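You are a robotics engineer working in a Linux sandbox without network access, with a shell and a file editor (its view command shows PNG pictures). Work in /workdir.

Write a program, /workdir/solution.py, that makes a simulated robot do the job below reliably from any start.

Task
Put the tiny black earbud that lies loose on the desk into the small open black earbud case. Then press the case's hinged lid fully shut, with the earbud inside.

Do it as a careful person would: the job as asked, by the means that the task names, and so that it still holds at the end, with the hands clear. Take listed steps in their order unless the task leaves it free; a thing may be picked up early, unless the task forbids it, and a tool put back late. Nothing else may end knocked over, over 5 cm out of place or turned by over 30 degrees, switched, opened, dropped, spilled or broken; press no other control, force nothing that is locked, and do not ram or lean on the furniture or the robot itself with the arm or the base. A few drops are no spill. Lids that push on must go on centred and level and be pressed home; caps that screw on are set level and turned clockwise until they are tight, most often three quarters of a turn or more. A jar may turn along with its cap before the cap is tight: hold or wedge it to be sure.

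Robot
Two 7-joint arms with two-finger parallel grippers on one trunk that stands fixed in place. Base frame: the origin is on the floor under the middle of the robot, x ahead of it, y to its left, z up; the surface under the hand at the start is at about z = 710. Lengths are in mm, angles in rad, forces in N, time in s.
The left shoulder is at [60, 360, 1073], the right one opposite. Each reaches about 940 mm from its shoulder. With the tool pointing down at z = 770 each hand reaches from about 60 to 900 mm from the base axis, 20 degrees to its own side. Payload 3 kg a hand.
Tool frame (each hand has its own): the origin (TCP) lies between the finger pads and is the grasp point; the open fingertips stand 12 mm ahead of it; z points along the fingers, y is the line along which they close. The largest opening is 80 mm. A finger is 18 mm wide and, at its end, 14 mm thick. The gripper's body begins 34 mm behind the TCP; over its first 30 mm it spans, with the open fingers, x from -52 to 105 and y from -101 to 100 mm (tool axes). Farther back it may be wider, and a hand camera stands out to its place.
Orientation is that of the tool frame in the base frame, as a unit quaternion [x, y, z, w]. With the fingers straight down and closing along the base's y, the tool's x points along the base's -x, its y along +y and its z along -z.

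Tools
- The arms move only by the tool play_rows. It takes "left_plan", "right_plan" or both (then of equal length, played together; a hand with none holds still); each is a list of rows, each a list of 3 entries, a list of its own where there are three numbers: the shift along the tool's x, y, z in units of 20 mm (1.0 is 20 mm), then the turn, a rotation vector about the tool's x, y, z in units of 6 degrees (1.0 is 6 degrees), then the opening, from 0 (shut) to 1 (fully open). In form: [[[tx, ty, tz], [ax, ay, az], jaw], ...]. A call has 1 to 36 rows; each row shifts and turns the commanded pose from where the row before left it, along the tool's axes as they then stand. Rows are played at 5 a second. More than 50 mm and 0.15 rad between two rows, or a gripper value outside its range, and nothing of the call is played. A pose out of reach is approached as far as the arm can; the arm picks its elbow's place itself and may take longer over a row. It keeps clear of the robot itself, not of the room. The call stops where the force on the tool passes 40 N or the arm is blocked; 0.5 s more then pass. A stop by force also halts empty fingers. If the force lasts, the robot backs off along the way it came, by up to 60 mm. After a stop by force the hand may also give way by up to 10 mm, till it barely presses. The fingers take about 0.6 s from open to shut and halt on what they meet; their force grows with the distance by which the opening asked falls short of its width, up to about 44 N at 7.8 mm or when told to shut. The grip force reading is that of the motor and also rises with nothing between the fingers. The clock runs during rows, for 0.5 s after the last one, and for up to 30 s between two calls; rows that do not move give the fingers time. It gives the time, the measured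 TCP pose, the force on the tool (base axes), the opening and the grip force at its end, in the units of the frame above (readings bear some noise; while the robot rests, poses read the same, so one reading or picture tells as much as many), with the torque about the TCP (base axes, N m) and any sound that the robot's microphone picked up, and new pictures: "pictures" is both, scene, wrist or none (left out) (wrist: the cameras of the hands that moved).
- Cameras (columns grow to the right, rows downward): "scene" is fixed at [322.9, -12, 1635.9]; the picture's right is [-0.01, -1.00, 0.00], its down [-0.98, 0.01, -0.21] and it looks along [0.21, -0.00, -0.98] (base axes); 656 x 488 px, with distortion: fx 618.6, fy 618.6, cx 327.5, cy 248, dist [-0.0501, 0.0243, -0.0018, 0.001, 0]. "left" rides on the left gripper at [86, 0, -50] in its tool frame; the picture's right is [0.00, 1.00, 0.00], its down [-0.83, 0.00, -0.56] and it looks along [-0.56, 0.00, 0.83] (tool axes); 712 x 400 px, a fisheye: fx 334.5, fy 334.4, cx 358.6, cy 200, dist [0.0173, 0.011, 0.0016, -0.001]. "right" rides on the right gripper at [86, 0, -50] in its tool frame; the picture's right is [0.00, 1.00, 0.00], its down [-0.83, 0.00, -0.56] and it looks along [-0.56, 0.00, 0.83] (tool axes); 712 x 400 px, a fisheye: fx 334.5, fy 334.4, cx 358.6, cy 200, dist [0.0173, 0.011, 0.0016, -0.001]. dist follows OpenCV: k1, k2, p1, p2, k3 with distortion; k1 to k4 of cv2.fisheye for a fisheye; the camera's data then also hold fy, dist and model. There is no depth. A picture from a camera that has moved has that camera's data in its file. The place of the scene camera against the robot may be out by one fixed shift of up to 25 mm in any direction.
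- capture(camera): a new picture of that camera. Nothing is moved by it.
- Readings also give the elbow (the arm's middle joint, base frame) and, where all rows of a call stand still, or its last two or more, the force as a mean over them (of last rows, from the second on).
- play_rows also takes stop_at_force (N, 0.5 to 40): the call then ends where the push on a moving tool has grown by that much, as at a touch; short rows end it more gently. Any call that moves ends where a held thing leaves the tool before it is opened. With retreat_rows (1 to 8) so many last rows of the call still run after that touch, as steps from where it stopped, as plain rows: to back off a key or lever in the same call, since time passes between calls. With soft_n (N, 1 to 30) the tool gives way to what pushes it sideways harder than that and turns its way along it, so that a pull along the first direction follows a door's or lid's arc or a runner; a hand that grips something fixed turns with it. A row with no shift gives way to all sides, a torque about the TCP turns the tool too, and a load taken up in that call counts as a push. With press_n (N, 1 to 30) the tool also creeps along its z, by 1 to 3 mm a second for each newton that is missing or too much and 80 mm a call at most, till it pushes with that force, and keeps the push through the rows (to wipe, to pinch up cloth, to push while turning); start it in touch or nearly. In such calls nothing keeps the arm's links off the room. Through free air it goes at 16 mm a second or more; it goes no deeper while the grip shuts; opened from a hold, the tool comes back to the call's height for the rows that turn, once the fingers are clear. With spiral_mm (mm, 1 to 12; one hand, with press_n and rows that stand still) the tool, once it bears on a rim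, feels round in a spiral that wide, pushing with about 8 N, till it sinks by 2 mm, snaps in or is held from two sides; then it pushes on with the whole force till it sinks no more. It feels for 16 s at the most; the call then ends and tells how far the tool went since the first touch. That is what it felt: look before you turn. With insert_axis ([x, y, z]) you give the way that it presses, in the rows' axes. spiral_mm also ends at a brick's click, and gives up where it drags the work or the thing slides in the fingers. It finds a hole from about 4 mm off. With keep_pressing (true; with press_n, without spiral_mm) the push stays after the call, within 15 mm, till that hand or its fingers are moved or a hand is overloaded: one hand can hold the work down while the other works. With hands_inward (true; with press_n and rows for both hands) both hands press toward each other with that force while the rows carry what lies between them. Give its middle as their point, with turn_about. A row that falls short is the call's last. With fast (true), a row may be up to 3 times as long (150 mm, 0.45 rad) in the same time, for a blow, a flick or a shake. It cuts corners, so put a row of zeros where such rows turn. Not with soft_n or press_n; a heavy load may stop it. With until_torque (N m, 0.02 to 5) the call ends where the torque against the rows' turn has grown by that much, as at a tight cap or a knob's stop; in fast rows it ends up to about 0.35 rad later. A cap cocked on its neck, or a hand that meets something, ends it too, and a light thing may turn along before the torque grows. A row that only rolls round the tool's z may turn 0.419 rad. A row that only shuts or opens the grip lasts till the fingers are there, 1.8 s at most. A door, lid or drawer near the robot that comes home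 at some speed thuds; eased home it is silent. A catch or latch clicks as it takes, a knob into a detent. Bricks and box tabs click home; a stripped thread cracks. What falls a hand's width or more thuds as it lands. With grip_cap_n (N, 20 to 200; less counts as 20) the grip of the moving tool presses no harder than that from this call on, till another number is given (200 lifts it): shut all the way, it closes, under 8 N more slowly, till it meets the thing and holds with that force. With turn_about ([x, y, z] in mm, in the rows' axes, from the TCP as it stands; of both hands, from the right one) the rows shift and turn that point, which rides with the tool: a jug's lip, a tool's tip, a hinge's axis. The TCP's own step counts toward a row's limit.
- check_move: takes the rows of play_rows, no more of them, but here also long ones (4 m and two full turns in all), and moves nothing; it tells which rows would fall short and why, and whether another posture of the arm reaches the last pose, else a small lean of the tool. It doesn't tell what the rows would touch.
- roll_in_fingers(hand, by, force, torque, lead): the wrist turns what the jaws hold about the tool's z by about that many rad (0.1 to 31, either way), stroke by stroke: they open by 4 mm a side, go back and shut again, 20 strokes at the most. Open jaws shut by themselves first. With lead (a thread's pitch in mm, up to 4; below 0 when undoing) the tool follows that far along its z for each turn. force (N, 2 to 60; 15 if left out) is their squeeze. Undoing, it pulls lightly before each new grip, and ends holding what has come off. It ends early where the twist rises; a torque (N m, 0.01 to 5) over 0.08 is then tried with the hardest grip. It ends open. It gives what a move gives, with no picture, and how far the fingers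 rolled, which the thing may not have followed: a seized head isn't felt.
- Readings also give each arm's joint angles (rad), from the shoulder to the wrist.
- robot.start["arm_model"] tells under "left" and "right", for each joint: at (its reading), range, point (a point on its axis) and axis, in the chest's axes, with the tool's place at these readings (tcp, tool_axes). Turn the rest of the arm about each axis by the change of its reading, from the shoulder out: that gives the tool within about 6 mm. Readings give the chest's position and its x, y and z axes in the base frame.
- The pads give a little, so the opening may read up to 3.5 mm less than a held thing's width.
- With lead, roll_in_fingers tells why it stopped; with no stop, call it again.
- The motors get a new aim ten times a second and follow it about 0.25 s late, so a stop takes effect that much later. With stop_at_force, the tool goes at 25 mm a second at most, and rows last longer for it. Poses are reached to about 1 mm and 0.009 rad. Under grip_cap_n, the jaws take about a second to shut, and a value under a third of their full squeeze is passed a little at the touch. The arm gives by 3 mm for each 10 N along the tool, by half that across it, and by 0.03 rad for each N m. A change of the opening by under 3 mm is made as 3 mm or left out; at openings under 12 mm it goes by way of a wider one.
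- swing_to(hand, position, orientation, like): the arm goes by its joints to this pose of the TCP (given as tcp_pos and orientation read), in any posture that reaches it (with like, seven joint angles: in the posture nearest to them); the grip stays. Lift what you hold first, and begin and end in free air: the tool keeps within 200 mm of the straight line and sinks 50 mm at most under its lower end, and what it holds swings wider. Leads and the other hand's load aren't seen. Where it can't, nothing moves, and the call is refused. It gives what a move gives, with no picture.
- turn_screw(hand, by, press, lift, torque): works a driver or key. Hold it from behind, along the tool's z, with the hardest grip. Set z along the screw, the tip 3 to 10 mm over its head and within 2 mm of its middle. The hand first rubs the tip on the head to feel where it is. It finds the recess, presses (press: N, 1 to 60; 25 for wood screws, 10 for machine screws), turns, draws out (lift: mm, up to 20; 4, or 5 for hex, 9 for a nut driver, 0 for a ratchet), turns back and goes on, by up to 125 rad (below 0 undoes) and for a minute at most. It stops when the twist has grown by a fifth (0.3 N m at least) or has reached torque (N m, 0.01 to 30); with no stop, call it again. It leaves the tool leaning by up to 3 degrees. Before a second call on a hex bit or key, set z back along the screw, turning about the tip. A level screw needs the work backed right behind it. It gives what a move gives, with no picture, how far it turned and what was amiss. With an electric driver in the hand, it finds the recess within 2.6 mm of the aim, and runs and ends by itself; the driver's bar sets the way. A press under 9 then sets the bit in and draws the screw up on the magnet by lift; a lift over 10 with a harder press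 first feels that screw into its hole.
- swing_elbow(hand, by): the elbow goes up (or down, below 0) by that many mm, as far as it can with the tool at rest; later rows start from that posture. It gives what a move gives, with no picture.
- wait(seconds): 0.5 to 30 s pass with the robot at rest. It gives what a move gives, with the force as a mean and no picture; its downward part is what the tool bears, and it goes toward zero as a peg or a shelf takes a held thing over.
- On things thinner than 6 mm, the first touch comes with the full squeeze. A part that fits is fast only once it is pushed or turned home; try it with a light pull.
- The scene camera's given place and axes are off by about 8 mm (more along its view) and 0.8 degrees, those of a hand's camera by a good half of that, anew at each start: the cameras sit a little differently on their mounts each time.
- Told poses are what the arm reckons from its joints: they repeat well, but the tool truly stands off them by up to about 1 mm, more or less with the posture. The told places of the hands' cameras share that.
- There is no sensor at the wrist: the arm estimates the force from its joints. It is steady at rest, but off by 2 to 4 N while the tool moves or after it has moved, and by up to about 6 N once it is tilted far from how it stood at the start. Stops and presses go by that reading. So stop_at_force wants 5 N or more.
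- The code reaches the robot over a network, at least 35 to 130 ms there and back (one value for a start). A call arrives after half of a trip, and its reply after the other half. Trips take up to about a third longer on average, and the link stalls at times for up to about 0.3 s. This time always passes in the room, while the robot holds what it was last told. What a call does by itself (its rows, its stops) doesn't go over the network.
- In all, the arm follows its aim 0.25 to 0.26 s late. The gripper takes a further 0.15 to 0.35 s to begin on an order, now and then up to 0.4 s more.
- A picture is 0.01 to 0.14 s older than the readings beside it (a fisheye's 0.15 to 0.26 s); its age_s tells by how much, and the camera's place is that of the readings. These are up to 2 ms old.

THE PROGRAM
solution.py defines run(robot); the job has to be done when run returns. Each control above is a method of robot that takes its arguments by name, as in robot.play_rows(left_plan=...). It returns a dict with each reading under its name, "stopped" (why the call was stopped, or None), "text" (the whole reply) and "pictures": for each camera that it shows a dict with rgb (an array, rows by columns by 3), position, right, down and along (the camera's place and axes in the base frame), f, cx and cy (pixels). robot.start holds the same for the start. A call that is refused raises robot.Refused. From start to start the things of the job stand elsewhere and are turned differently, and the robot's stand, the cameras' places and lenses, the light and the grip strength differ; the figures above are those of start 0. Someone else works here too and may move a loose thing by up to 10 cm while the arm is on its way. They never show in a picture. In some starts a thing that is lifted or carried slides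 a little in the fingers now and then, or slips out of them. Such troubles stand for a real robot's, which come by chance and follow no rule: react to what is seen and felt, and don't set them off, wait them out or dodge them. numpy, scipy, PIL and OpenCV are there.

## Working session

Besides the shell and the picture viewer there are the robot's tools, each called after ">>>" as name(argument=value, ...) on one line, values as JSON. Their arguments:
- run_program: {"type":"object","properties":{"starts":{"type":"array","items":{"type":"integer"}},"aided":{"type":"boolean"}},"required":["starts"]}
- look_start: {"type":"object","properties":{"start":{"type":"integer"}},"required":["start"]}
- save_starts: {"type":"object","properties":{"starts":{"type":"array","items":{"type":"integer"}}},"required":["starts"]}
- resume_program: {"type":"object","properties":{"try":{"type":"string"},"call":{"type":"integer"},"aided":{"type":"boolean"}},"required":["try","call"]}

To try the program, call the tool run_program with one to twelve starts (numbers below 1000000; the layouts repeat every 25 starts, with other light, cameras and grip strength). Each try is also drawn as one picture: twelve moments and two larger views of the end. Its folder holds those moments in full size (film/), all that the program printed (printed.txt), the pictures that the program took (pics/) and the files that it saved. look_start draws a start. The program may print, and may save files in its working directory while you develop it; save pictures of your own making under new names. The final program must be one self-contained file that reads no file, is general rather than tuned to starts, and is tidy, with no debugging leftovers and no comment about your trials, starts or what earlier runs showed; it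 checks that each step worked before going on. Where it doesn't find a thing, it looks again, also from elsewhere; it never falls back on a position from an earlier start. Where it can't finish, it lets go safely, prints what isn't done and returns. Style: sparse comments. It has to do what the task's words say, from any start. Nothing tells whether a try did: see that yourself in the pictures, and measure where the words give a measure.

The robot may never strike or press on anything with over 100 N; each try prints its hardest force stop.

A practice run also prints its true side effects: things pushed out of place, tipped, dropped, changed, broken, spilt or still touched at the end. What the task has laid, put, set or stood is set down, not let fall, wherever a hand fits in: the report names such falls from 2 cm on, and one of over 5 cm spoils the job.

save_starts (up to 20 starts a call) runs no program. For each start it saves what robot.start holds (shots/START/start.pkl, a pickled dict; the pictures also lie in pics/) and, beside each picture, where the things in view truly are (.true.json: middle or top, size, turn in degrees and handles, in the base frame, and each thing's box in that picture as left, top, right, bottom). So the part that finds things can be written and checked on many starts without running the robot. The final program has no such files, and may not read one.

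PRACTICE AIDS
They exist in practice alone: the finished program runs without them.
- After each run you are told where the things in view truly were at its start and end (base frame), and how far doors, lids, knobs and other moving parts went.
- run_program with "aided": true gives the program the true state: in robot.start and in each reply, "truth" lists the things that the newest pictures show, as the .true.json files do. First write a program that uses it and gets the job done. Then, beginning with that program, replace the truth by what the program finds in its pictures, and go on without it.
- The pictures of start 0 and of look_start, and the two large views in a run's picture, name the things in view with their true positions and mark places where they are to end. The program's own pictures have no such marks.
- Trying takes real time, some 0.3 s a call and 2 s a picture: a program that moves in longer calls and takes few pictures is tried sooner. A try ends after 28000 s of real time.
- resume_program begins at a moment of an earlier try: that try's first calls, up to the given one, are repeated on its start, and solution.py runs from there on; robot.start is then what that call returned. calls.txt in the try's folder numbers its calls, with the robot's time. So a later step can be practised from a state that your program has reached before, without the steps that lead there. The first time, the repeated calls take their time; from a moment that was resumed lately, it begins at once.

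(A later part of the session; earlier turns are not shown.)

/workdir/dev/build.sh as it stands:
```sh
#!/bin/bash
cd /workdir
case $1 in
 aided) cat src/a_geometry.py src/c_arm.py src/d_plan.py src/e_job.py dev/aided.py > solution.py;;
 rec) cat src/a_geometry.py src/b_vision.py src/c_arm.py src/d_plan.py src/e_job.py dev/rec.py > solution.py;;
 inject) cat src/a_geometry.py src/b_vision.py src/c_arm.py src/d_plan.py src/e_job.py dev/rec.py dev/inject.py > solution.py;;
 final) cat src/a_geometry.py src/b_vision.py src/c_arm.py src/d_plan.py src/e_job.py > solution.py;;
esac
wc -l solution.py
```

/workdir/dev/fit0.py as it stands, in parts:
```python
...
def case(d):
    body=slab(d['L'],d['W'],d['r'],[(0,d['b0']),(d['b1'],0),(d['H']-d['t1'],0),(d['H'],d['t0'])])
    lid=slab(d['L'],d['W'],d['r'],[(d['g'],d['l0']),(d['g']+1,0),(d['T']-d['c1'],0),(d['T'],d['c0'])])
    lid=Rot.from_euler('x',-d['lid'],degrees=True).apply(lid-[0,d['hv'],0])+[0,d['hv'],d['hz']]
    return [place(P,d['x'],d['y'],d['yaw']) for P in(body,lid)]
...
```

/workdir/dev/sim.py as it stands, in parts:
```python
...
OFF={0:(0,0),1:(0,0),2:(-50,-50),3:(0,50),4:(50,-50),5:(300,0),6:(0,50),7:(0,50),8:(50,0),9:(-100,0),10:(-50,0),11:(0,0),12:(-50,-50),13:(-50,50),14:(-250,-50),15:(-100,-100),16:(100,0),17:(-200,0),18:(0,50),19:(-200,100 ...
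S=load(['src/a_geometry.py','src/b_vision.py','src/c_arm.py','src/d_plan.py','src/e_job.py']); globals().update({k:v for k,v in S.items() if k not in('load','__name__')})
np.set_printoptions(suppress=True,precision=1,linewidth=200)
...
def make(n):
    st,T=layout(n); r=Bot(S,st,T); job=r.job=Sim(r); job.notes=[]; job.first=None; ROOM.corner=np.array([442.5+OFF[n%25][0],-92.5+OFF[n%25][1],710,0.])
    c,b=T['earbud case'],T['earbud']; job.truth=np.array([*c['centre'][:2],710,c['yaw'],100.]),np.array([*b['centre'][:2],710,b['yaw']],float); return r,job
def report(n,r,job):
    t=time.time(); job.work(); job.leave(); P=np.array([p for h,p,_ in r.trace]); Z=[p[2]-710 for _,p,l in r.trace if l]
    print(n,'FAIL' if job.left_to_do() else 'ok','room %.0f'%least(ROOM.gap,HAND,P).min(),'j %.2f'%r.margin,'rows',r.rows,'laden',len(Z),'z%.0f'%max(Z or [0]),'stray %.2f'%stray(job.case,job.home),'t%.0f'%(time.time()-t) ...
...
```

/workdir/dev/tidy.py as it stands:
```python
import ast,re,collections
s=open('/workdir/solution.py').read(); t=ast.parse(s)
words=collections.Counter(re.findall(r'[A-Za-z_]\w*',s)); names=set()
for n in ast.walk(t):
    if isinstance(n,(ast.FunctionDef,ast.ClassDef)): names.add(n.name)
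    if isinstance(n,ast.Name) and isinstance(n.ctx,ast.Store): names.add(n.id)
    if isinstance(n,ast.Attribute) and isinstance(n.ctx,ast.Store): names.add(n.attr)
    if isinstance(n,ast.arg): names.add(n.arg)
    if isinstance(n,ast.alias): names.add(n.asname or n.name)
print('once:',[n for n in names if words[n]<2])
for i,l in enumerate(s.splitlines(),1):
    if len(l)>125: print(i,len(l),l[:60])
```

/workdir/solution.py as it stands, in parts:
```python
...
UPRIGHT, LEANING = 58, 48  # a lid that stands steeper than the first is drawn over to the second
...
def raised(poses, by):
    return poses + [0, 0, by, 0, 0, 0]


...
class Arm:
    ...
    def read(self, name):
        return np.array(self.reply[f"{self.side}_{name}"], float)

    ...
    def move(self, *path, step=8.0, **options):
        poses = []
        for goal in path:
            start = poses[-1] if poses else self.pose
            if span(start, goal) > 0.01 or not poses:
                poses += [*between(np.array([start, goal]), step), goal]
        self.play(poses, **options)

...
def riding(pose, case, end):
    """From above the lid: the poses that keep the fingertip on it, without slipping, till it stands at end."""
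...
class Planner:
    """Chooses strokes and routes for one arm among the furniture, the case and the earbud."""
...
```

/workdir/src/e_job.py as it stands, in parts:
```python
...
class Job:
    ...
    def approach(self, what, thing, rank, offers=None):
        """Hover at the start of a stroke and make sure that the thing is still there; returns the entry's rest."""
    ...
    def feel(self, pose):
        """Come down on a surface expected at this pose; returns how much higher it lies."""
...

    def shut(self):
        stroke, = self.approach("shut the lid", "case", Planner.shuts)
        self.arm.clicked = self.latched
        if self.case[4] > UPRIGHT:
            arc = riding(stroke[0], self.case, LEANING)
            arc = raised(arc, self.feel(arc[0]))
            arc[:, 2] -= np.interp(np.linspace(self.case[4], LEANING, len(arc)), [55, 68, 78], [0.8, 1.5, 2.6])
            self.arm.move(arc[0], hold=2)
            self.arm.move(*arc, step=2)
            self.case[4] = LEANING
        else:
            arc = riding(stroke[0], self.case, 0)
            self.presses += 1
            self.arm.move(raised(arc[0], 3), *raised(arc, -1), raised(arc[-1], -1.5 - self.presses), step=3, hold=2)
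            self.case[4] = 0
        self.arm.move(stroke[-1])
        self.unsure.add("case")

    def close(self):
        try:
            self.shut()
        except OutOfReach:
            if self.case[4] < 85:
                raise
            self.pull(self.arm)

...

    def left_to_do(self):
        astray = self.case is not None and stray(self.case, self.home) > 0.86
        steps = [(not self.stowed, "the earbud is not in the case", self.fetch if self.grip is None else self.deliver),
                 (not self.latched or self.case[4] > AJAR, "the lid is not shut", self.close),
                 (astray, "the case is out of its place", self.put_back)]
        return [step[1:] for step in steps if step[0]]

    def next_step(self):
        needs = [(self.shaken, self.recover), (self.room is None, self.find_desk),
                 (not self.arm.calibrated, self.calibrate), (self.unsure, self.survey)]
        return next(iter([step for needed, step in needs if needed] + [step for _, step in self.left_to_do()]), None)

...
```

```bash
cd /workdir; python - <<'E'
import re
s=open('src/e_job.py').read()
a=s.index('    def shut(self):'); b=s.index('    def close(self):')
s=s[:a]+'''    def draw_over(self, hover):
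        arc = riding(hover, self.case, LEANING)
        arc = raised(arc, self.feel(arc[0]))
        arc[:, 2] -= np.interp(np.linspace(self.case[4], LEANING, len(arc)), [55, 68, 78], [0.8, 1.5, 2.6])
        self.arm.move(arc[0], hold=2)
        self.arm.move(*arc, step=2)
        self.case[4] = LEANING

    def press(self, hover):
        """Press the lid down, a little deeper each time."""
        arc = riding(hover, self.case, 0)
        self.presses += 1
        self.arm.move(raised(arc[0], 3), *raised(arc, -1), raised(arc[-1], -1.5 - self.presses), step=3, hold=2)
        self.case[4] = 0

    def shut(self):
        """One stroke on the lid. Only the click of its catch tells that it is home."""
        stroke, = self.approach("shut the lid", "case", Planner.shuts)
        self.arm.clicked = False
        try:
            (self.draw_over if self.case[4] > UPRIGHT else self.press)(stroke[0])
            self.arm.move(stroke[-1])
        finally:
            self.latched |= self.arm.clicked
        self.unsure.add("case")

'''+s[b:]
s=s.replace('''    def left_to_do(self):
        astray''','''    def left_to_do(self):
        """What is amiss, each with the step that mends it, if there is one left."""
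        astray''')
s=s.replace('''"the lid is not shut", self.close),''','''"the lid is not shut", self.close if self.presses < 4 else None),''')
s=s.replace('''        return next(iter([step for needed, step in needs if needed] + [step for _, step in self.left_to_do()]), None)''',
'''        return next((step for needed, step in needs + self.left_to_do() if needed and step), None)''')
open('src/e_job.py','w').write(s)
E
dev/build.sh final; python dev/tidy.py; awk 'length>124{print FILENAME": "FNR": "length}' solution.py; sed -n '/def left_to_do/,/def work/p' solution.py
cd dev; cat > z9.py <<'E'
from sim import *
r,job=make(5); c,b=job.truth; job.first=c.copy(); job.truth=np.array([797,-44,710,77,100.]),b; job.arm=job.arms[1]
report(5,r,job)
E
(timeout 560 python sim.py $(seq 0 2 24) > ../sim_a.txt &) ; timeout 560 python sim.py $(seq 1 2 23) > ../sim_b.txt; python z9.py; sort -n ../sim_a.txt ../sim_b.txt | cut -c1-330
```

```text
1559 solution.py
once: ['data', 'run']
    def left_to_do(self):
        """What is amiss, each with the step that mends it, if there is one left."""
        astray = self.case is not None and stray(self.case, self.home) > 0.86
        steps = [(not self.stowed, "the earbud is not in the case", self.fetch if self.grip is None else self.deliver),
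                 (not self.latched or self.case[4] > AJAR, "the lid is not shut", self.close if self.presses < 4 else None),
                 (astray, "the case is out of its place", self.put_back)]
        return [step[1:] for step in steps if step[0]]

    def next_step(self):
        needs = [(self.shaken, self.recover), (self.room is None, self.find_desk),
                 (not self.arm.calibrated, self.calibrate), (self.unsure, self.survey)]
        return next((step for needed, step in needs + self.left_to_do() if needed and step), None)

    def work(self):
Still running in the background as job /tmp/bash_jobs.1000/f527e895aa3f (pid 18859).
```

```bash
cd /workdir; ps aux --sort=-%cpu | head -4 | cut -c1-160; cat /tmp/bash_jobs.1000/f527e895aa3f/stdout | tail -n +17;  sort -n sim_a.txt sim_b.txt | cut -c1-330
```

```text
USER       PID %CPU %MEM    VSZ   RSS TTY      STAT START   TIME COMMAND
root      7315  0.4  0.0      0     0 ?        I    Dec25   3:29 [kdamond.0]
0 ok room 20 j 0.34 rows 288 laden 37 z52 stray 0.00 t16 grip[p12 r27 o64 d-11] put[p12 r20 fall14 tilt0 ac0 y100] shut[p0 r23] shut[p-18 r25]
1 ok room 12 j 0.29 rows 445 laden 33 z46 stray 0.52 t63 draw[p48 r16 105mm] grip[p-12 r71 o46 d3] put[p-12 r26 fall14 tilt0 ac-0 y-80] shut[p-30 r23] shut[p-24 r23] carry[p-30 r12 lid0 o80 76mm 19deg]
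2 ok room 16 j 0.13 rows 412 laden 41 z50 stray 0.52 t32 draw[p-30 r23 60mm] grip[p-30 r19 o80 d10] put[p-30 r21 fall18 tilt0 ac0 y90] shut[p0 r26] shut[p0 r26] carry[p6 r20 lid0 o58 29mm 8deg]
3 ok room 17 j 0.28 rows 382 laden 26 z80 stray 0.00 t24 draw[p18 r23 60mm] grip[p-24 r62 o46 d0] put[p-24 r22 fall18 tilt0 ac-2 y-100] shut[p-30 r23] shut[p-24 r23] carry[p-24 r21 lid0 o58 51mm -22deg]
4 ok room 11 j 0.30 rows 340 laden 38 z79 stray 0.45 t21 draw[p24 r22 30mm] grip[p-18 r23 o46 d7] put[p-18 r19 fall14 tilt0 ac-0 y-90] shut[p-18 r22] shut[p-30 r24]
5 ok room 5 j 0.30 rows 565 laden 73 z82 stray 0.70 t39 draw[p42 r33 45mm] gripL[p-30 r5 o80 d-15] LAY gripL[p-24 r22 o80 d6] putL[p-24 r22 fall18 tilt0 ac-2 y-80] shutL[p36 r23] shutL[p-12 r24]
6 ok room 22 j 0.29 rows 260 laden 22 z48 stray 0.00 t5 grip[p-18 r60 o46 d0] put[p-30 r30 fall3 tilt-12 ac-0 y90] shut[p-30 r23] shut[p0 r22]
7 ok room 5 j 0.34 rows 350 laden 66 z54 stray 0.00 t27 grip[p6 r7 o80 d-26] put[p6 r38 fall3 tilt0 ac0 y-90] shut[p0 r27] shut[p0 r33]
8 ok room 10 j 0.36 rows 385 laden 27 z46 stray 0.70 t39 draw[p-30 r11 90mm] grip[p-12 r21 o80 d3] put[p-12 r21 fall14 tilt0 ac-0 y-80] shut[p-30 r22] shut[p-24 r26] carry[p-24 r9 lid0 o58 70mm 28deg]
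9 ok room 11 j 0.35 rows 282 laden 29 z50 stray 0.00 t10 grip[p-18 r11 o64 d10] put[p-18 r21 fall18 tilt0 ac0 y-100] shut[p24 r26] shut[p24 r20]
10 ok room 21 j 0.16 rows 265 laden 24 z47 stray 0.00 t6 grip[p-12 r57 o46 d8] put[p-18 r27 fall3 tilt-6 ac-0 y90] shut[p-42 r23] shut[p-18 r23]
11 ok room 13 j 0.18 rows 458 laden 65 z55 stray 0.70 t44 draw[p-42 r18 135mm] grip[p36 r25 o46 d3] put[p36 r24 fall11 tilt0 ac-2 y-80] shut[p-18 r23] shut[p-24 r23] carry[p-24 r13 lid0 o58 120mm -19deg]
12 ok room 16 j 0.35 rows 259 laden 35 z49 stray 0.00 t9 grip[p0 r73 o46 d1] put[p0 r21 fall11 tilt0 ac0 y80] shut[p0 r24] shut[p0 r22]
13 ok room 19 j 0.32 rows 285 laden 31 z49 stray 0.00 t7 grip[p-18 r24 o46 d5] put[p-12 r21 fall1 tilt6 ac-2 y90] shut[p-36 r23] shut[p-12 r25]
14 ok room 14 j 0.10 rows 410 laden 45 z47 stray 0.52 t20 draw[p6 r20 60mm] grip[p6 r29 o46 d31] put[p-18 r16 fall1 tilt-24 ac2 y90] shut[p0 r21] shut[p0 r25] carry[p6 r24 lid0 o58 24mm -12deg]
15 ok room 16 j 0.10 rows 286 laden 41 z81 stray 0.00 t16 grip[p24 r16 o80 d-14] put[p24 r22 fall18 tilt0 ac-0 y90] shut[p-12 r23] shut[p0 r29]
16 ok room 11 j 0.20 rows 420 laden 45 z48 stray 0.70 t23 draw[p-48 r20 60mm] grip[p-12 r29 o46 d0] put[p-12 r11 fall3 tilt0 ac-0 y90] shut[p-48 r25] shut[p-24 r22] carry[p-30 r22 lid0 o58 15mm -0deg]
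17 ok room 13 j 0.23 rows 399 laden 68 z51 stray 0.00 t12 grip[p42 r13 o64 d13] LAY grip[p-6 r29 o64 d18] put[p18 r17 fall1 tilt24 ac2 y-90] shut[p0 r30] shut[p0 r33]
18 ok room 16 j 0.12 rows 459 laden 54 z52 stray 0.52 t44 draw[p-36 r24 105mm] grip[p12 r19 o64 d13] put[p12 r19 fall18 tilt0 ac-0 y80] shut[p0 r23] shut[p0 r21] carry[p-24 r19 lid0 o58 72mm -30deg]
19 ok room 12 j 0.30 rows 417 laden 56 z164 stray 0.00 t18 grip[p-12 r21 o64 d28] put[p-12 r13 fall18 tilt0 ac-0 y100] shut[p6 r23] shut[p0 r21]
20 ok room 12 j 0.35 rows 510 laden 37 z45 stray 0.70 t78 draw[p-18 r22 30mm] carry[p-36 r22 lid100 o80 111mm -15deg] grip[p-6 r26 o46 d9] put[p-6 r21 fall11 tilt0 ac-0 y-90] shut[p0 r31] shut[p0 r21] carry[p-24 r12 lid0 o80 109mm -5deg]
21 ok room 6 j 0.20 rows 480 laden 34 z50 stray 0.70 t43 draw[p6 r13 30mm] draw[p-24 r15 90mm] grip[p18 r31 o46 d4] put[p0 r16 fall1 tilt-18 ac-0 y90] shut[p0 r19] shut[p6 r25] carry[p-18 r7 lid0 o80 73mm 23deg]
22 ok room 16 j 0.27 rows 372 laden 33 z47 stray 0.70 t24 draw[p-30 r23 60mm] grip[p-12 r22 o46 d0] put[p-24 r27 fall3 tilt-12 ac0 y90] shut[p-36 r22] shut[p-30 r22] carry[p-24 r24 lid0 o58 24mm 10deg]
23 ok room 9 j 0.27 rows 391 laden 72 z48 stray 0.00 t21 grip[p-30 r9 o80 d-18] LAY grip[p-18 r31 o46 d-6] put[p-18 r22 fall3 tilt0 ac-2 y90] shut[p-36 r22] shut[p-36 r23]
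24 ok room 23 j 0.33 rows 263 laden 29 z50 stray 0.00 t10 grip[p-24 r26 o64 d25] put[p-18 r69 fall1 tilt6 ac-2 y90] shut[p0 r23] shut[p0 r32]
```

```bash
cd /workdir; kill -INT 18882; sleep 3; kill 18882 2>/dev/null; tail -30 /tmp/bash_jobs.1000/f527e895aa3f/stderr | cut -c1-200; tail -n +17 /tmp/bash_jobs.1000/f527e895aa3f/stdout | grep -v " ok room" | head -30
```

```text
Traceback (most recent call last):
  File "/workdir/dev/z9.py", line 3, in <module>
    report(5,r,job)
    ~~~~~~^^^^^^^^^
  File "/workdir/dev/sim.py", line 53, in report
    t=time.time(); job.work(); job.leave(); P=np.array([p for h,p,_ in r.trace]); Z=[p[2]-710 for _,p,l in r.trace if l]
                   ~~~~~~~~^^
  File "sol", line 1535, in work
  File "sol", line 1322, in survey
  File "sol", line 1263, in tour
  File "sol", line 1225, in go
  File "sol", line 1006, in route
  File "sol", line 974, in tolls
  File "sol", line 964, in rates
  File "sol", line 929, in gaps
KeyboardInterrupt
Trying again: no safe way to grip the earbud.
```

```bash
cd /workdir; ls; wc -l solution.py; ps aux | grep python | head; cp solution.py solution_final_v11.py; cat dev/z9.py
```

```text
dev
dev_a.png
dev_b.png
pics
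runs
shots
sim_a.txt
sim_b.txt
solution.py
solution_final_v10.py
solution_final_v2.py
solution_final_v3.py
solution_final_v4.py
solution_final_v5.py
solution_final_v6.py
solution_final_v7.py
solution_final_v8.py
solution_final_v9.py
src
src_bak10
src_bak11
src_bak5
src_bak6
src_bak7
src_bak8
src_bak9
start0
summ.py
1559 solution.py
agent    19053  0.0  0.0   4164  2560 ?        R    04:00   0:00 grep python
from sim import *
r,job=make(5); c,b=job.truth; job.first=c.copy(); job.truth=np.array([797,-44,710,77,100.]),b; job.arm=job.arms[1]
report(5,r,job)
```

```bash
cd /workdir; cat src/e_job.py
```

```text
# ---------------------------------------------------------------- the job

class Job:
    # High above anything that can stand on a desk in front of the robot.
    FIRST_LOOKS = np.array([[420, -150, 1090, 90, 20, 80], [400, -100, 1090, 0, 10, 80], [400, -250, 1090, 45, 10, 80.0]])
    # The spot on the desk, the heading, the distance, the slant and the opening.
    OVERVIEWS = [([120, 110, 0], 0, 400, 14, 44), ([130, 130, 0], 90, 320, 34, 10), ([170, 220, 0], 10, 300, 50, 60),
                 ([260, 120, 0], 60, 260, 30, 60), ([150, -40, 0], 0, 280, 15, 60), ([60, 150, 0], 130, 260, 15, 60)]

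    def __init__(self, robot):
        self.robot = robot
        self.arms = [Arm(robot, "right"), Arm(robot, "left")]
        self.room = self.case = self.home = self.bud = self.grip = self.way_back = None
        self.unsure = {"case", "earbud"}
        self.stowed = self.latched = self.cramped = self.ill_held = self.shallow = self.shaken = False
        self.picks = self.pulls = self.presses = self.regrips = self.false_alarms = 0
        self.glimpse = self.hunch = 0  # signs that the earbud is in the case: from pictures, from where it left the hand

    # Getting about

    def planner(self, arm=None, daring=False):
        return Planner(arm or self.arm, self.room, self.case, self.bud, self.grip, daring, bool(self.unsure), self.shallow)

    def options(self, rank, arm):
        return rank(self.planner(arm)) or [(cost + 100, *rest) for cost, *rest in rank(self.planner(arm, daring=True))]

    def offers(self, rank, extra=lambda arm: 0):
        """Each hand that has strokes for a step, with them, the best first."""
        offers = [(arm, self.options(rank, arm)) for arm in self.arms if arm is self.arm or self.grip is None]
        return sorted((offer for offer in offers if offer[1]),
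                      key=lambda offer: offer[1][0][0] + 8 * (offer[0] is not self.arm) + extra(offer[0]))

    def go(self, ranked):
        """Travel to the start of the best stroke that has a route; returns its entry, or None."""
        planner = self.planner()
        for entry in ranked:
            length = span(self.arm.pose, entry[1][0])
            routes = [(0, entry[1][:1])] if length < 12 else []
            for count, fair in ((0, 0), (2500, 1.7), (25000, 4)):
                if not routes or min(route[0] for route in routes) > fair * (length + 60):
                    routes += filter(None, [planner.route(entry[1], count)])
            if routes:
                self.way_back = None
                self.arm.move(*min(routes, key=lambda route: route[0])[1], step=22)
                return entry
        return None

    def park(self):
        offsets = combine([0], [0], (0, -110, -220), range(-180, 180, 45), (0, -20, 20), [0])
        if not self.go(self.planner().rank(self.arm.home + offsets[:, None], span(0, offsets) / 25)):
            raise OutOfReach("no safe way to draw the hand back")

    def approach(self, what, thing, rank, offers=None):
        """Hover at the start of a stroke and make sure that the thing is still there; returns the entry's rest."""
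        for arm, ranked in self.offers(rank) if offers is None else offers:
            if arm is not self.arm:
                self.park()
                self.arm = arm
                if not arm.calibrated:
                    self.calibrate()
                ranked = self.options(rank, arm)
            if entry := self.go(ranked):
                stroke = shifted(entry[1], np.broadcast_to(self.confirm(thing), entry[1][:, :3].shape))
                self.arm.move(stroke[0])
                self.way_back = stroke[0]
                return stroke, *entry[2:]
        raise OutOfReach(f"no safe way to {what}")

    # Looking

    def look(self):
        self.arm.rest()
        picture = self.robot.capture(camera=self.arm.side)["pictures"][self.arm.side]
        return View(picture, *self.arm.measured(), self.arm.read("width"), self.arm.mount, self.grip is not None)

    def tour(self, outlooks):
        """A view from each of the outlooks that the hand can get to."""
        for *outlook, opening in outlooks:
            if self.go(self.planner().looks(*outlook, opening if self.grip is None else self.grip[1])):
                yield self.look()

    def overviews(self):
        return [(to_world(np.array(spot, float), self.room.corner), yaw + self.room.corner[3], *rest)
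                for spot, yaw, *rest in self.OVERVIEWS]

    def find_desk(self):
        for arm in self.arms:
            arm.move(arm.home, step=35)
        views = []
        for pose, yaws in zip(self.FIRST_LOOKS, ([0], [0], range(-24, 25, 3))):
            self.arm.move(pose, step=35)
            views.append(self.look().mask(None))
            corner = sweep(views, desk_outline, combine(range(200, 800, 140), (-230, -90, 50), [DESK], yaws), 70, 5)[0]
            if match(views, desk_outline, corner, NO_SHIFT, 5)[0] > 0.65:
                self.room = Room(corner)
                return
        raise Retry("the desk is not in view")

    def calibrate(self):
        views, score, corner = [], 0, None
        for view in self.tour(self.overviews()):
            views.append(view)
            if len(views) > 1:
                score, corner = calibrate(views, self.room)
            if score > 0.82:
                break
        if score < 0.6:
            raise Retry("the pictures don't fit the desk")
        if not any(arm.calibrated for arm in self.arms):
            self.room.corner = corner
        self.arm.calibrated = True
        self.search(views)

    def search(self, views):
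        if "case" in self.unsure:
            case = find_case(views, self.room, self.case, self.latched)
            if case is None:
                return
            case[4] = np.clip(case[4], 0, LID_OPEN)
            self.case, self.home = case, case.copy() if self.home is None else self.home
            self.unsure.remove("case")
        if "earbud" in self.unsure:
            bud = find_bud(views, self.room, self.case)
            if bud is not None:
                self.bud, self.hunch, self.glimpse = bud, 0, 0
                self.unsure.remove("earbud")
            elif self.picks:
                self.glimpse = max(self.glimpse, filled(views[-1], self.case))
                if self.hunch == 1 and self.glimpse > 0.6:
                    self.stowed, self.unsure = True, set()

    def survey(self):
        """Look for what may have moved: first where it was, then all over the desk."""
        last, yaw = self.case if "case" in self.unsure or self.bud is None else self.bud, self.arm.pose[3]
        if self.bud is None and self.grip is None and self.picks:
            yaw = self.case[3] + 90 + np.clip(wrap(yaw - self.case[3] - 90), -90, 90)  # not from behind the lid
        near = [] if last is None else [(last[:3], yaw, 190, 17, 60), (last[:3], yaw + 80, 230, 17, 60)]
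        for view in self.tour(near + self.overviews()):
            self.search([view])
            if not self.unsure:
                return
        if self.unsure == {"earbud"} and self.glimpse + self.hunch > 0.64:  # it lies nowhere else
            self.stowed, self.unsure = True, set()
        else:
            raise Retry(f"the {min(self.unsure)} is nowhere to be seen")

    def confirm(self, thing):
        """The slight shift by which the thing's place is corrected."""
        outline, place = (case_outline, self.case) if thing == "case" else (bud_outline, self.bud)
        score, rival, shift = slip(self.look().mask(self.room), outline, place)
        if score < 0.45 - 0.1 * self.false_alarms or rival > 0.17 + 0.1 * self.false_alarms:
            self.false_alarms += 1
            raise Retry(f"the {thing} is not seen where it was")
        self.false_alarms = 0
        place[:3] += shift
        return shift

    # Handling

    def lower(self, goal, short):
        """Go down gently; a touch up to that far short of the goal counts as arriving."""
        try:
            self.arm.move(goal, stop_at_force=9)
        except Retry:
            if self.arm.pose[2] > goal[2] + short:
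                raise

    def trail(self, stroke, case):
        _, hook, end, way_out = stroke
        self.lower(hook, 1)
        self.way_back = None
        self.arm.move(end, way_out)
        self.case = case
        self.unsure.add("case")

    def carry(self, stroke):
        _, grip, *carry, way_out = stroke
        self.lower(grip, 2)
        if self.arm.squeeze() < grip[5] / 4:
            raise Retry("the case is not between the fingers")
        self.way_back = None
        self.arm.move(*carry[:-1])
        self.set_down(opened(carry[-1], min(grip[5] - 3, 77)), 12)
        self.case[:4] = np.r_[to_world(to_local(self.case[:3], grip), carry[-1]), self.case[3] + carry[-1][3] - grip[3]]
        self.unsure.add("case")
        self.arm.move(way_out)

    def pull(self, worker, needed=True):
        """Bring the case into the open: with one finger in it or, if that can't be done, by its lid."""
        def rank(planner):
            return planner.pulls(worker, self.home, needed) or (planner.rescues(self.home) if needed else [])

        if self.pulls > 5:
            raise OutOfReach("moving the case makes no room")
        stroke, *place = self.approach("bring the case out", "case", rank)
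        self.pulls += 1
        (self.trail if place else self.carry)(stroke, *place)

    def pick(self, offers):
        (hover, goal), = self.approach("grip the earbud", "earbud", Planner.picks, offers)
        self.lower(goal, 2)
        width = self.arm.squeeze()
        if not 9 < width < 23:
            raise Retry("the earbud is not between the fingers")
        self.grip, self.bud, self.picks = (goal[4], round(width)), None, self.picks + 1
        self.arm.move(opened(hover, width))
        self.ill_held = width > 19 or self.picks < 3 and askew(self.look(), goal[4]) > 0.6

    def stranded(self):
        return not any(self.planner(arm).returnable(self.home) for arm in self.arms)

    def fetch(self):
        """Pick the earbud up, once the same hand can get at the case."""
        cramped, self.cramped = self.cramped or self.stranded(), False
        roomy = {arm: not cramped and self.planner(arm).workable(12) for arm in self.arms}
        offers = self.offers(Planner.picks, lambda arm: 60 * (not roomy[arm]))
        worker = offers[0][0] if offers else self.arm
        if roomy[worker] if offers else bud_gap(self.case[:3], self.bud) > 130:
            return self.pick(offers)
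        try:
            self.pull(worker, needed=cramped or not offers or not self.planner(worker).workable(TIGHT))
        except OutOfReach:
            self.pick([offer for offer in self.offers(Planner.picks) if self.planner(offer[0]).workable(GRAZING)])

    def set_down(self, goal, short):
        self.lower(goal, short)
        if self.arm.read("width") < 8:
            raise Retry("nothing is between the fingers")
        self.arm.release(max(self.arm.read("width"), goal[5] - 2) + RELEASE)
        return self.arm.pose[5]

    def insert(self, offers):
        (hover, goal), = self.approach("put the earbud in", "case", Planner.inserts, offers)
        self.ill_held = self.shallow = True  # if it meets the rim: grip anew, and don't go as deep again
        opening = self.set_down(goal, self.case[2] + CASE_RIM - 6 + tip_drop(goal[4]) - goal[2])
        self.grip, self.shallow, self.hunch, self.unsure = None, False, 1, {"case", "earbud"}
        self.arm.move(opened(hover, opening))

    def lay_down(self):
        """Set the earbud back on the desk; returns whether there was a way to."""
        if entry := self.go(self.planner().lays()):
            self.way_back, goal = entry[1]
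            opening = self.set_down(goal, 10)
            self.grip, self.bud, self.unsure = None, np.r_[goal[:2], DESK, goal[3]], {"case", "earbud"}
            self.arm.move(opened(self.way_back, opening))
        return bool(entry)

    def deliver(self):
        """Put the earbud in, or lay it down where a better grip can be had."""
        offers = self.offers(Planner.inserts)
        cost = offers[0][1][0][0] if offers else BARRED
        poor = self.ill_held or cost > self.planner().prospects()[PITCHES > -30].min() + REGRIP * self.picks
        if (poor and self.picks < 5 or self.picks < 2 and self.stranded()) and self.lay_down():
            return
        try:
            self.insert(offers)
        except OutOfReach:
            self.cramped = True
            if not self.lay_down():
                raise

    def feel(self, pose):
        """Come down on a surface expected at this pose; returns how much higher it lies."""
        self.arm.move(raised(pose, 3), step=4, hold=2)
        unloaded = self.arm.read("ft_force")[2]
        for depth in np.arange(0, 5, 0.8):
            self.arm.move(raised(pose, -depth), step=1.5, hold=2)
            rise = self.arm.read("tcp_pos")[2] - pose[2]
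            if rise + depth > 1 and self.arm.read("ft_force")[2] - unloaded > 2.5:
                return rise
        raise Retry("the finger did not meet the lid")

    def draw_over(self, hover):
        arc = riding(hover, self.case, LEANING)
        arc = raised(arc, self.feel(arc[0]))
        arc[:, 2] -= np.interp(np.linspace(self.case[4], LEANING, len(arc)), [55, 68, 78], [0.8, 1.5, 2.6])
        self.arm.move(arc[0], hold=2)
        self.arm.move(*arc, step=2)
        self.case[4] = LEANING

    def press(self, hover):
        """Press the lid down, a little deeper each time."""
        arc = riding(hover, self.case, 0)
        self.presses += 1
        self.arm.move(raised(arc[0], 3), *raised(arc, -1), raised(arc[-1], -1.5 - self.presses), step=3, hold=2)
        self.case[4] = 0

    def shut(self):
        """One stroke on the lid. Only the click of its catch tells that it is home."""
        stroke, = self.approach("shut the lid", "case", Planner.shuts)
        self.arm.clicked = False
        try:
            (self.draw_over if self.case[4] > UPRIGHT else self.press)(stroke[0])
            self.arm.move(stroke[-1])
        finally:
            self.latched |= self.arm.clicked
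        self.unsure.add("case")

    def close(self):
        try:
            self.shut()
        except OutOfReach:
            if self.case[4] < 85:
                raise
            self.pull(self.arm)

    def put_back(self):
        try:
            self.carry(*self.approach("put the case back", "case", lambda planner: planner.returns(self.home)))
        except OutOfReach:
            if self.regrips > 1:
                raise
            self.regrips += 1
            self.carry(*self.approach("put the case back", "case",
                                      lambda planner: planner.regrips(self.home) or planner.rescues(self.home)))

    def recover(self):
        """Let go of anything but a well held earbud, back out, and trust no place."""
        self.shaken, way_back, self.way_back = False, self.way_back, None
        self.arm.rest()
        width = self.arm.read("width")
        if self.arm.squeezing and (self.grip is None or width < 8):
            self.grip, self.hunch = None, 0.15 * (np.linalg.norm(self.arm.pose[:2] - self.case[:2]) < 45)
            self.arm.release(min(width + 10, 80))
        if self.grip is None or not self.ill_held:
            self.unsure |= {"case"} if self.stowed or self.grip else {"case", "earbud"}
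        if way_back is None:
            way_back = dipping(self.arm.pose[None], max(DESK + 48 - self.arm.pose[2], 0))[0, 0]
        self.arm.move(opened(way_back, self.arm.pose[5]))

    # What comes next

    def left_to_do(self):
        """What is amiss, each with the step that mends it, if there is one left."""
        astray = self.case is not None and stray(self.case, self.home) > 0.86
        steps = [(not self.stowed, "the earbud is not in the case", self.fetch if self.grip is None else self.deliver),
                 (not self.latched or self.case[4] > AJAR, "the lid is not shut", self.close if self.presses < 4 else None),
                 (astray, "the case is out of its place", self.put_back)]
        return [step[1:] for step in steps if step[0]]

    def next_step(self):
        needs = [(self.shaken, self.recover), (self.room is None, self.find_desk),
                 (not self.arm.calibrated, self.calibrate), (self.unsure, self.survey)]
        return next((step for needed, step in needs + self.left_to_do() if needed and step), None)

    def work(self):
        patience = 70
        while patience > 0 and (step := self.next_step()):
            patience -= 1
            try:
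                step()
            except Retry as trouble:
                print(f"Trying again: {trouble}.")
                self.shaken, self.cramped = True, isinstance(trouble, OutOfReach)
                patience -= 8 if self.cramped else 1

    def leave(self):
        """Set down whatever is held and clear the hand."""
        for _ in range(3):
            try:
                if self.shaken:
                    self.recover()
                if self.grip is None or self.lay_down():
                    return self.room and self.park()
            except Retry:
                self.shaken = True
        print("Not done: the hand is not drawn back.")


def run(robot):
    job = Job(robot)
    job.work()
    job.leave()
    lacking = [text for text, _ in job.left_to_do()]
    print(f"Not done: {'; '.join(lacking)}." if lacking else "Done: the earbud is in the case and the lid is shut.")
```

>>> run_program(starts=[755,767,773,771,770,751,780,802,803,804,806,809])

```text
start 755: the program ran to its end; ended at 244 s after 84 calls; force stops 0; side effects: none; picture: runs/063_start755/film.png
truly, at the start (base frame, mm): earbud middle [822.0, 67.0, 716.0], turned -27.0 degrees; earbud case middle [846.0, -5.0, 720.0], turned 106.0 degrees; earbud case lid middle [820.0, -13.0, 747.0], turned to 100.0 degrees (shut 0.0, open 100.0); microphone mute button middle [871.0, 140.0, 893.0], slid to -0.0 (shut 0.0, open 2.0); left ctrl key middle [856.0, -296.0, 729.0], slid to -0.0 (shut 0.0, open 3.0); sys key middle [856.0, -320.0, 729.0], slid to -0.0 (shut 0.0, open 3.0); microphone middle [864.0, 124.0, 860.0], turned to -0.0 degrees (shut -10.0, open 45.0); aluminium wrist rest middle [793.0, -440.0, 722.0], turned -90.0 degrees; left alt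 key middle [856.0, -344.0, 729.0], slid to -0.0 (shut 0.0, open 3.0); left shift key middle [875.0, -306.0, 730.0], slid to -0.0 (shut 0.0, open 3.0); z key middle [875.0, -336.0, 730.0], slid to -0.0 (shut 0.0, open 3.0); x key middle [875.0, -355.0, 730.0], slid to -0.0 (shut 0.0, open 3.0); caps key middle [894.0, -301.0, 731.0], slid to -0.0 (shut 0.0, open 3.0); c key middle [875.0, -374.0, 730.0], slid to -0.0 (shut 0.0, open 3.0); space key middle [856.0, -415.0, 729.0], slid to -0.0 (shut 0.0, open 3.0); a key middle [894.0, -327.0, 731.0], slid to -0.0 (shut 0.0, open 3.0)
truly, at the end (base frame, mm): earbud case middle [832.0, -5.0, 720.0], turned 97.0 degrees; earbud case lid middle [832.0, -5.0, 736.0], turned to -0.0 degrees (shut 0.0, open 100.0)
truly, parts that move: earbud case lid turns from 0 (shut) to 100 (open) degrees: 100 at the start, -0 to 100 on the way, -0 at the end; microphone mute button slides from 0 (shut) to 2 (open) mm: -0 at the start, -0 to -0 on the way, -0 at the end; left ctrl key slides from 0 (shut) to 3 (open) mm: -0 at the start, -0 to -0 on the way, -0 at the end; sys key slides from 0 (shut) to 3 (open) mm: -0 at the start, -0 to -0 on the way, -0 at the end; microphone turns from -10 (shut) to 45 (open) degrees: -0 at the start, -0 to -0 on the way, -0 at the end; left alt key slides from 0 (shut) to 3 (open) mm: -0 at the start, -0 to -0 on the way, -0 at the end; left shift key slides from 0 (shut) to 3 (open) mm: -0 at the start, -0 to -0 on the way, -0 at the end; z key slides from 0 (shut) to 3 (open) mm: -0 at the start, -0 to -0 on the way, -0 at the end
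Trying again: the case is not seen where it was.
Done: the earbud is in the case and the lid is shut.

start 767: the program ran to its end; ended at 241 s after 83 calls; force stops 0; side effects: none; picture: runs/063_start767/film.png
truly, at the start (base frame, mm): earbud middle [309.0, 120.0, 716.0], turned -55.0 degrees; earbud case middle [398.0, -37.0, 720.0], turned 104.0 degrees; earbud case lid middle [371.0, -44.0, 747.0], turned to 100.0 degrees (shut 0.0, open 100.0); brown phone middle [607.0, -159.0, 828.0], turned 1.0 degrees; microphone forearm middle [456.0, 240.0, 884.0], turned to -0.0 degrees (shut -40.0, open 60.0); small monitor middle [628.0, -418.0, 846.0], turned to -0.0 degrees (shut 0.0, open 20.0); lantern dial middle [772.0, 199.0, 848.0], turned to 120.0 degrees (shut 0.0, open 180.0); lantern handle middle [772.0, 199.0, 836.0], turned to 0.0 degrees (shut -80.0, open 80.0); esc key middle [451.0, -294.0, 734.0], slid to -0.0 (shut 0.0, open 3.0); function one key middle [451.0, -313.0, 734.0], slid to -0.0 (shut 0.0, open 3.0); tick key middle [432.0, -294.0, 733.0], slid to -0.0 (shut 0.0, open 3.0); function two key middle [451.0, -332.0, 734.0], slid to -0.0 (shut 0.0, open 3.0); microphone mute button middle [371.0, 140.0, 893.0], slid to -0.0 (shut 0.0, open 2.0); one key middle [432.0, -313.0, 733.0], slid to -0.0 (shut 0.0, open 3.0); function three key middle [451.0, -351.0, 734.0], slid to -0.0 (shut 0.0, open 3.0); two key middle [432.0, -332.0, 733.0], slid to -0.0 (shut 0.0, open 3.0)
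truly, at the end (base frame, mm): earbud case middle [390.0, -40.0, 720.0], turned 98.0 degrees; earbud case lid middle [390.0, -40.0, 736.0], turned to -0.0 degrees (shut 0.0, open 100.0); j key middle [394.0, -441.0, 731.0], slid to -0.0 (shut 0.0, open 3.0); u key middle [413.0, -436.0, 732.0], slid to -0.0 (shut 0.0, open 3.0); h key middle [394.0, -422.0, 731.0], slid to -0.0 (shut 0.0, open 3.0); k key middle [394.0, -460.0, 731.0], slid to -0.0 (shut 0.0, open 3.0); i key middle [413.0, -455.0, 732.0], slid to -0.0 (shut 0.0, open 3.0); n key middle [375.0, -431.0, 730.0], slid to -0.0 (shut 0.0, open 3.0); m key middle [375.0, -450.0, 730.0], slid to -0.0 (shut 0.0, open 3.0); y key middle [413.0, -417.0, 732.0], slid to -0.0 (shut 0.0, open 3.0); eight key middle [432.0, -446.0, 733.0], slid to -0.0 (shut 0.0, open 3.0); b key middle [375.0, -412.0, 730.0], slid to -0.0 (shut 0.0, open 3.0); comma key middle [375.0, -469.0, 730.0], slid to -0.0 (shut 0.0, open 3.0); o key middle [413.0, -474.0, 732.0], slid to -0.0 (shut 0.0, open 3.0); seven key middle [432.0, -427.0, 733.0], slid to -0.0 (shut 0.0, open 3.0); g key middle [394.0, -403.0, 731.0], slid to -0.0 (shut 0.0, open 3.0)
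truly, parts that move: earbud case lid turns from 0 (shut) to 100 (open) degrees: 100 at the start, -0 to 100 on the way, -0 at the end; microphone forearm turns from -40 (shut) to 60 (open) degrees: -0 at the start, -0 to -0 on the way, -0 at the end; small monitor turns from 0 (shut) to 20 (open) degrees: -0 at the start, -0 to -0 on the way, -0 at the end; lantern dial turns from 0 (shut) to 180 (open) degrees: 120 at the start, 120 to 120 on the way, 120 at the end; lantern handle turns from -80 (shut) to 80 (open) degrees: 0 at the start, 0 to 0 on the way, 0 at the end; esc key slides from 0 (shut) to 3 (open) mm: -0 at the start, -0 to -0 on the way, -0 at the end; function one key slides from 0 (shut) to 3 (open) mm: -0 at the start, -0 to -0 on the way, -0 at the end; tick key slides from 0 (shut) to 3 (open) mm: -0 at the start, -0 to -0 on the way, -0 at the end
Done: the earbud is in the case and the lid is shut.

start 773: the program ran to its end; ended at 232 s after 80 calls; force stops 0; side effects: none; picture: runs/063_start773/film.png
truly, at the start (base frame, mm): earbud middle [582.0, 105.0, 716.0], turned -162.0 degrees; earbud case middle [503.0, 17.0, 720.0], turned -82.0 degrees; earbud case lid middle [530.0, 21.0, 747.0], turned to 100.0 degrees (shut 0.0, open 100.0); microphone forearm middle [656.0, 240.0, 884.0], turned to -0.0 degrees (shut -40.0, open 60.0); microphone mute button middle [571.0, 140.0, 893.0], slid to -0.0 (shut 0.0, open 2.0); microphone arm middle [585.0, 246.0, 813.0], turned to 0.0 degrees (shut -50.0, open 15.0); microphone middle [564.0, 124.0, 860.0], turned to -0.0 degrees (shut -10.0, open 45.0); left ctrl key middle [556.0, -296.0, 729.0], slid to -0.0 (shut 0.0, open 3.0); caps key middle [594.0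, -301.0, 731.0], slid to -0.0 (shut 0.0, open 3.0); left shift key middle [575.0, -305.0, 730.0], slid to -0.0 (shut 0.0, open 3.0); tab key middle [613.0, -298.0, 732.0], slid to -0.0 (shut 0.0, open 3.0); tick key middle [632.0, -294.0, 733.0], slid to -0.0 (shut 0.0, open 3.0); sys key middle [556.0, -320.0, 729.0], slid to -0.0 (shut 0.0, open 3.0); esc key middle [651.0, -294.0, 734.0], slid to -0.0 (shut 0.0, open 3.0); one key middle [632.0, -313.0, 733.0], slid to -0.0 (shut 0.0, open 3.0); headset middle [650.0, 385.0, 801.0], turned -90.0 degrees
truly, at the end (base frame, mm): earbud case middle [513.0, 17.0, 720.0], turned -78.0 degrees; earbud case lid middle [513.0, 17.0, 736.0], turned to -0.0 degrees (shut 0.0, open 100.0); aluminium wrist rest middle [493.0, -440.0, 722.0], turned -90.0 degrees; microphone arm middle [585.0, 246.0, 813.0], turned to 0.0 degrees (shut -50.0, open 15.0); microphone forearm middle [656.0, 240.0, 884.0], turned to -0.0 degrees (shut -40.0, open 60.0); space key middle [556.0, -415.0, 729.0], slid to -0.0 (shut 0.0, open 3.0); right alt key middle [556.0, -484.0, 729.0], slid to -0.0 (shut 0.0, open 3.0); fn key middle [556.0, -503.0, 729.0], slid to -0.0 (shut 0.0, open 3.0); microphone mute button middle [571.0, 140.0, 893.0], slid to -0.0 (shut 0.0, open 2.0); n key middle [575.0, -431.0, 730.0], slid to -0.0 (shut 0.0, open 3.0); m key middle [575.0, -450.0, 730.0], slid to -0.0 (shut 0.0, open 3.0); right ctrl key middle [556.0, -522.0, 729.0], slid to -0.0 (shut 0.0, open 3.0); b key middle [575.0, -412.0, 730.0], slid to -0.0 (shut 0.0, open 3.0); comma key middle [575.0, -469.0, 730.0], slid to -0.0 (shut 0.0, open 3.0); v key middle [575.0, -393.0, 730.0], slid to -0.0 (shut 0.0, open 3.0); dot key middle [575.0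, -488.0, 730.0], slid to -0.0 (shut 0.0, open 3.0)
truly, parts that move: earbud case lid turns from 0 (shut) to 100 (open) degrees: 100 at the start, -0 to 100 on the way, -0 at the end; microphone forearm turns from -40 (shut) to 60 (open) degrees: -0 at the start, -0 to -0 on the way, -0 at the end; microphone mute button slides from 0 (shut) to 2 (open) mm: -0 at the start, -0 to -0 on the way, -0 at the end; microphone arm turns from -50 (shut) to 15 (open) degrees: 0 at the start, 0 to 0 on the way, 0 at the end; microphone turns from -10 (shut) to 45 (open) degrees: -0 at the start, -0 to -0 on the way, -0 at the end; left ctrl key slides from 0 (shut) to 3 (open) mm: -0 at the start, -0 to -0 on the way, -0 at the end; caps key slides from 0 (shut) to 3 (open) mm: -0 at the start, -0 to -0 on the way, -0 at the end; left shift key slides from 0 (shut) to 3 (open) mm: -0 at the start, -0 to -0 on the way, -0 at the end
Trying again: the arm stopped: stopped in row 3 (right hand): the force on the tool changed by as much as was asked; the commanded pose now lies on the row's line, as far along as the tool got.
Done: the earbud is in the case and the lid is shut.

start 771: the program ran to its end; ended at 394 s after 122 calls; force stops 0; side effects: none; picture: runs/063_start771/film.png
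truly, at the start (base frame, mm): earbud middle [363.0, -70.0, 716.0], turned 152.0 degrees; earbud case middle [487.0, 107.0, 720.0], turned -45.0 degrees; earbud case lid middle [506.0, 126.0, 747.0], turned to 100.0 degrees (shut 0.0, open 100.0); microphone forearm middle [456.0, 240.0, 884.0], turned to -0.0 degrees (shut -40.0, open 60.0); brown phone middle [607.0, -159.0, 828.0], turned 1.0 degrees; headset middle [450.0, 385.0, 801.0], turned -90.0 degrees; steel tumbler middle [561.0, 6.0, 796.0], turned -90.0 degrees; microphone arm middle [385.0, 246.0, 813.0], turned to 0.0 degrees (shut -50.0, open 15.0); microphone mute button middle [371.0, 141.0, 893.0], slid to -0.0 (shut 0.0, open 2.0); microphone middle [364.0, 124.0, 860.0], turned to -0.0 degrees (shut -10.0, open 45.0); esc key middle [451.0, -293.0, 734.0], slid to -0.0 (shut 0.0, open 3.0); tick key middle [432.0, -293.0, 733.0], slid to -0.0 (shut 0.0, open 3.0); function one key middle [451.0, -312.0, 734.0], slid to -0.0 (shut 0.0, open 3.0); one key middle [432.0, -312.0, 733.0], slid to -0.0 (shut 0.0, open 3.0); tab key middle [413.0, -298.0, 732.0], slid to -0.0 (shut 0.0, open 3.0); function two key middle [451.0, -331.0, 734.0], slid to -0.0 (shut 0.0, open 3.0)
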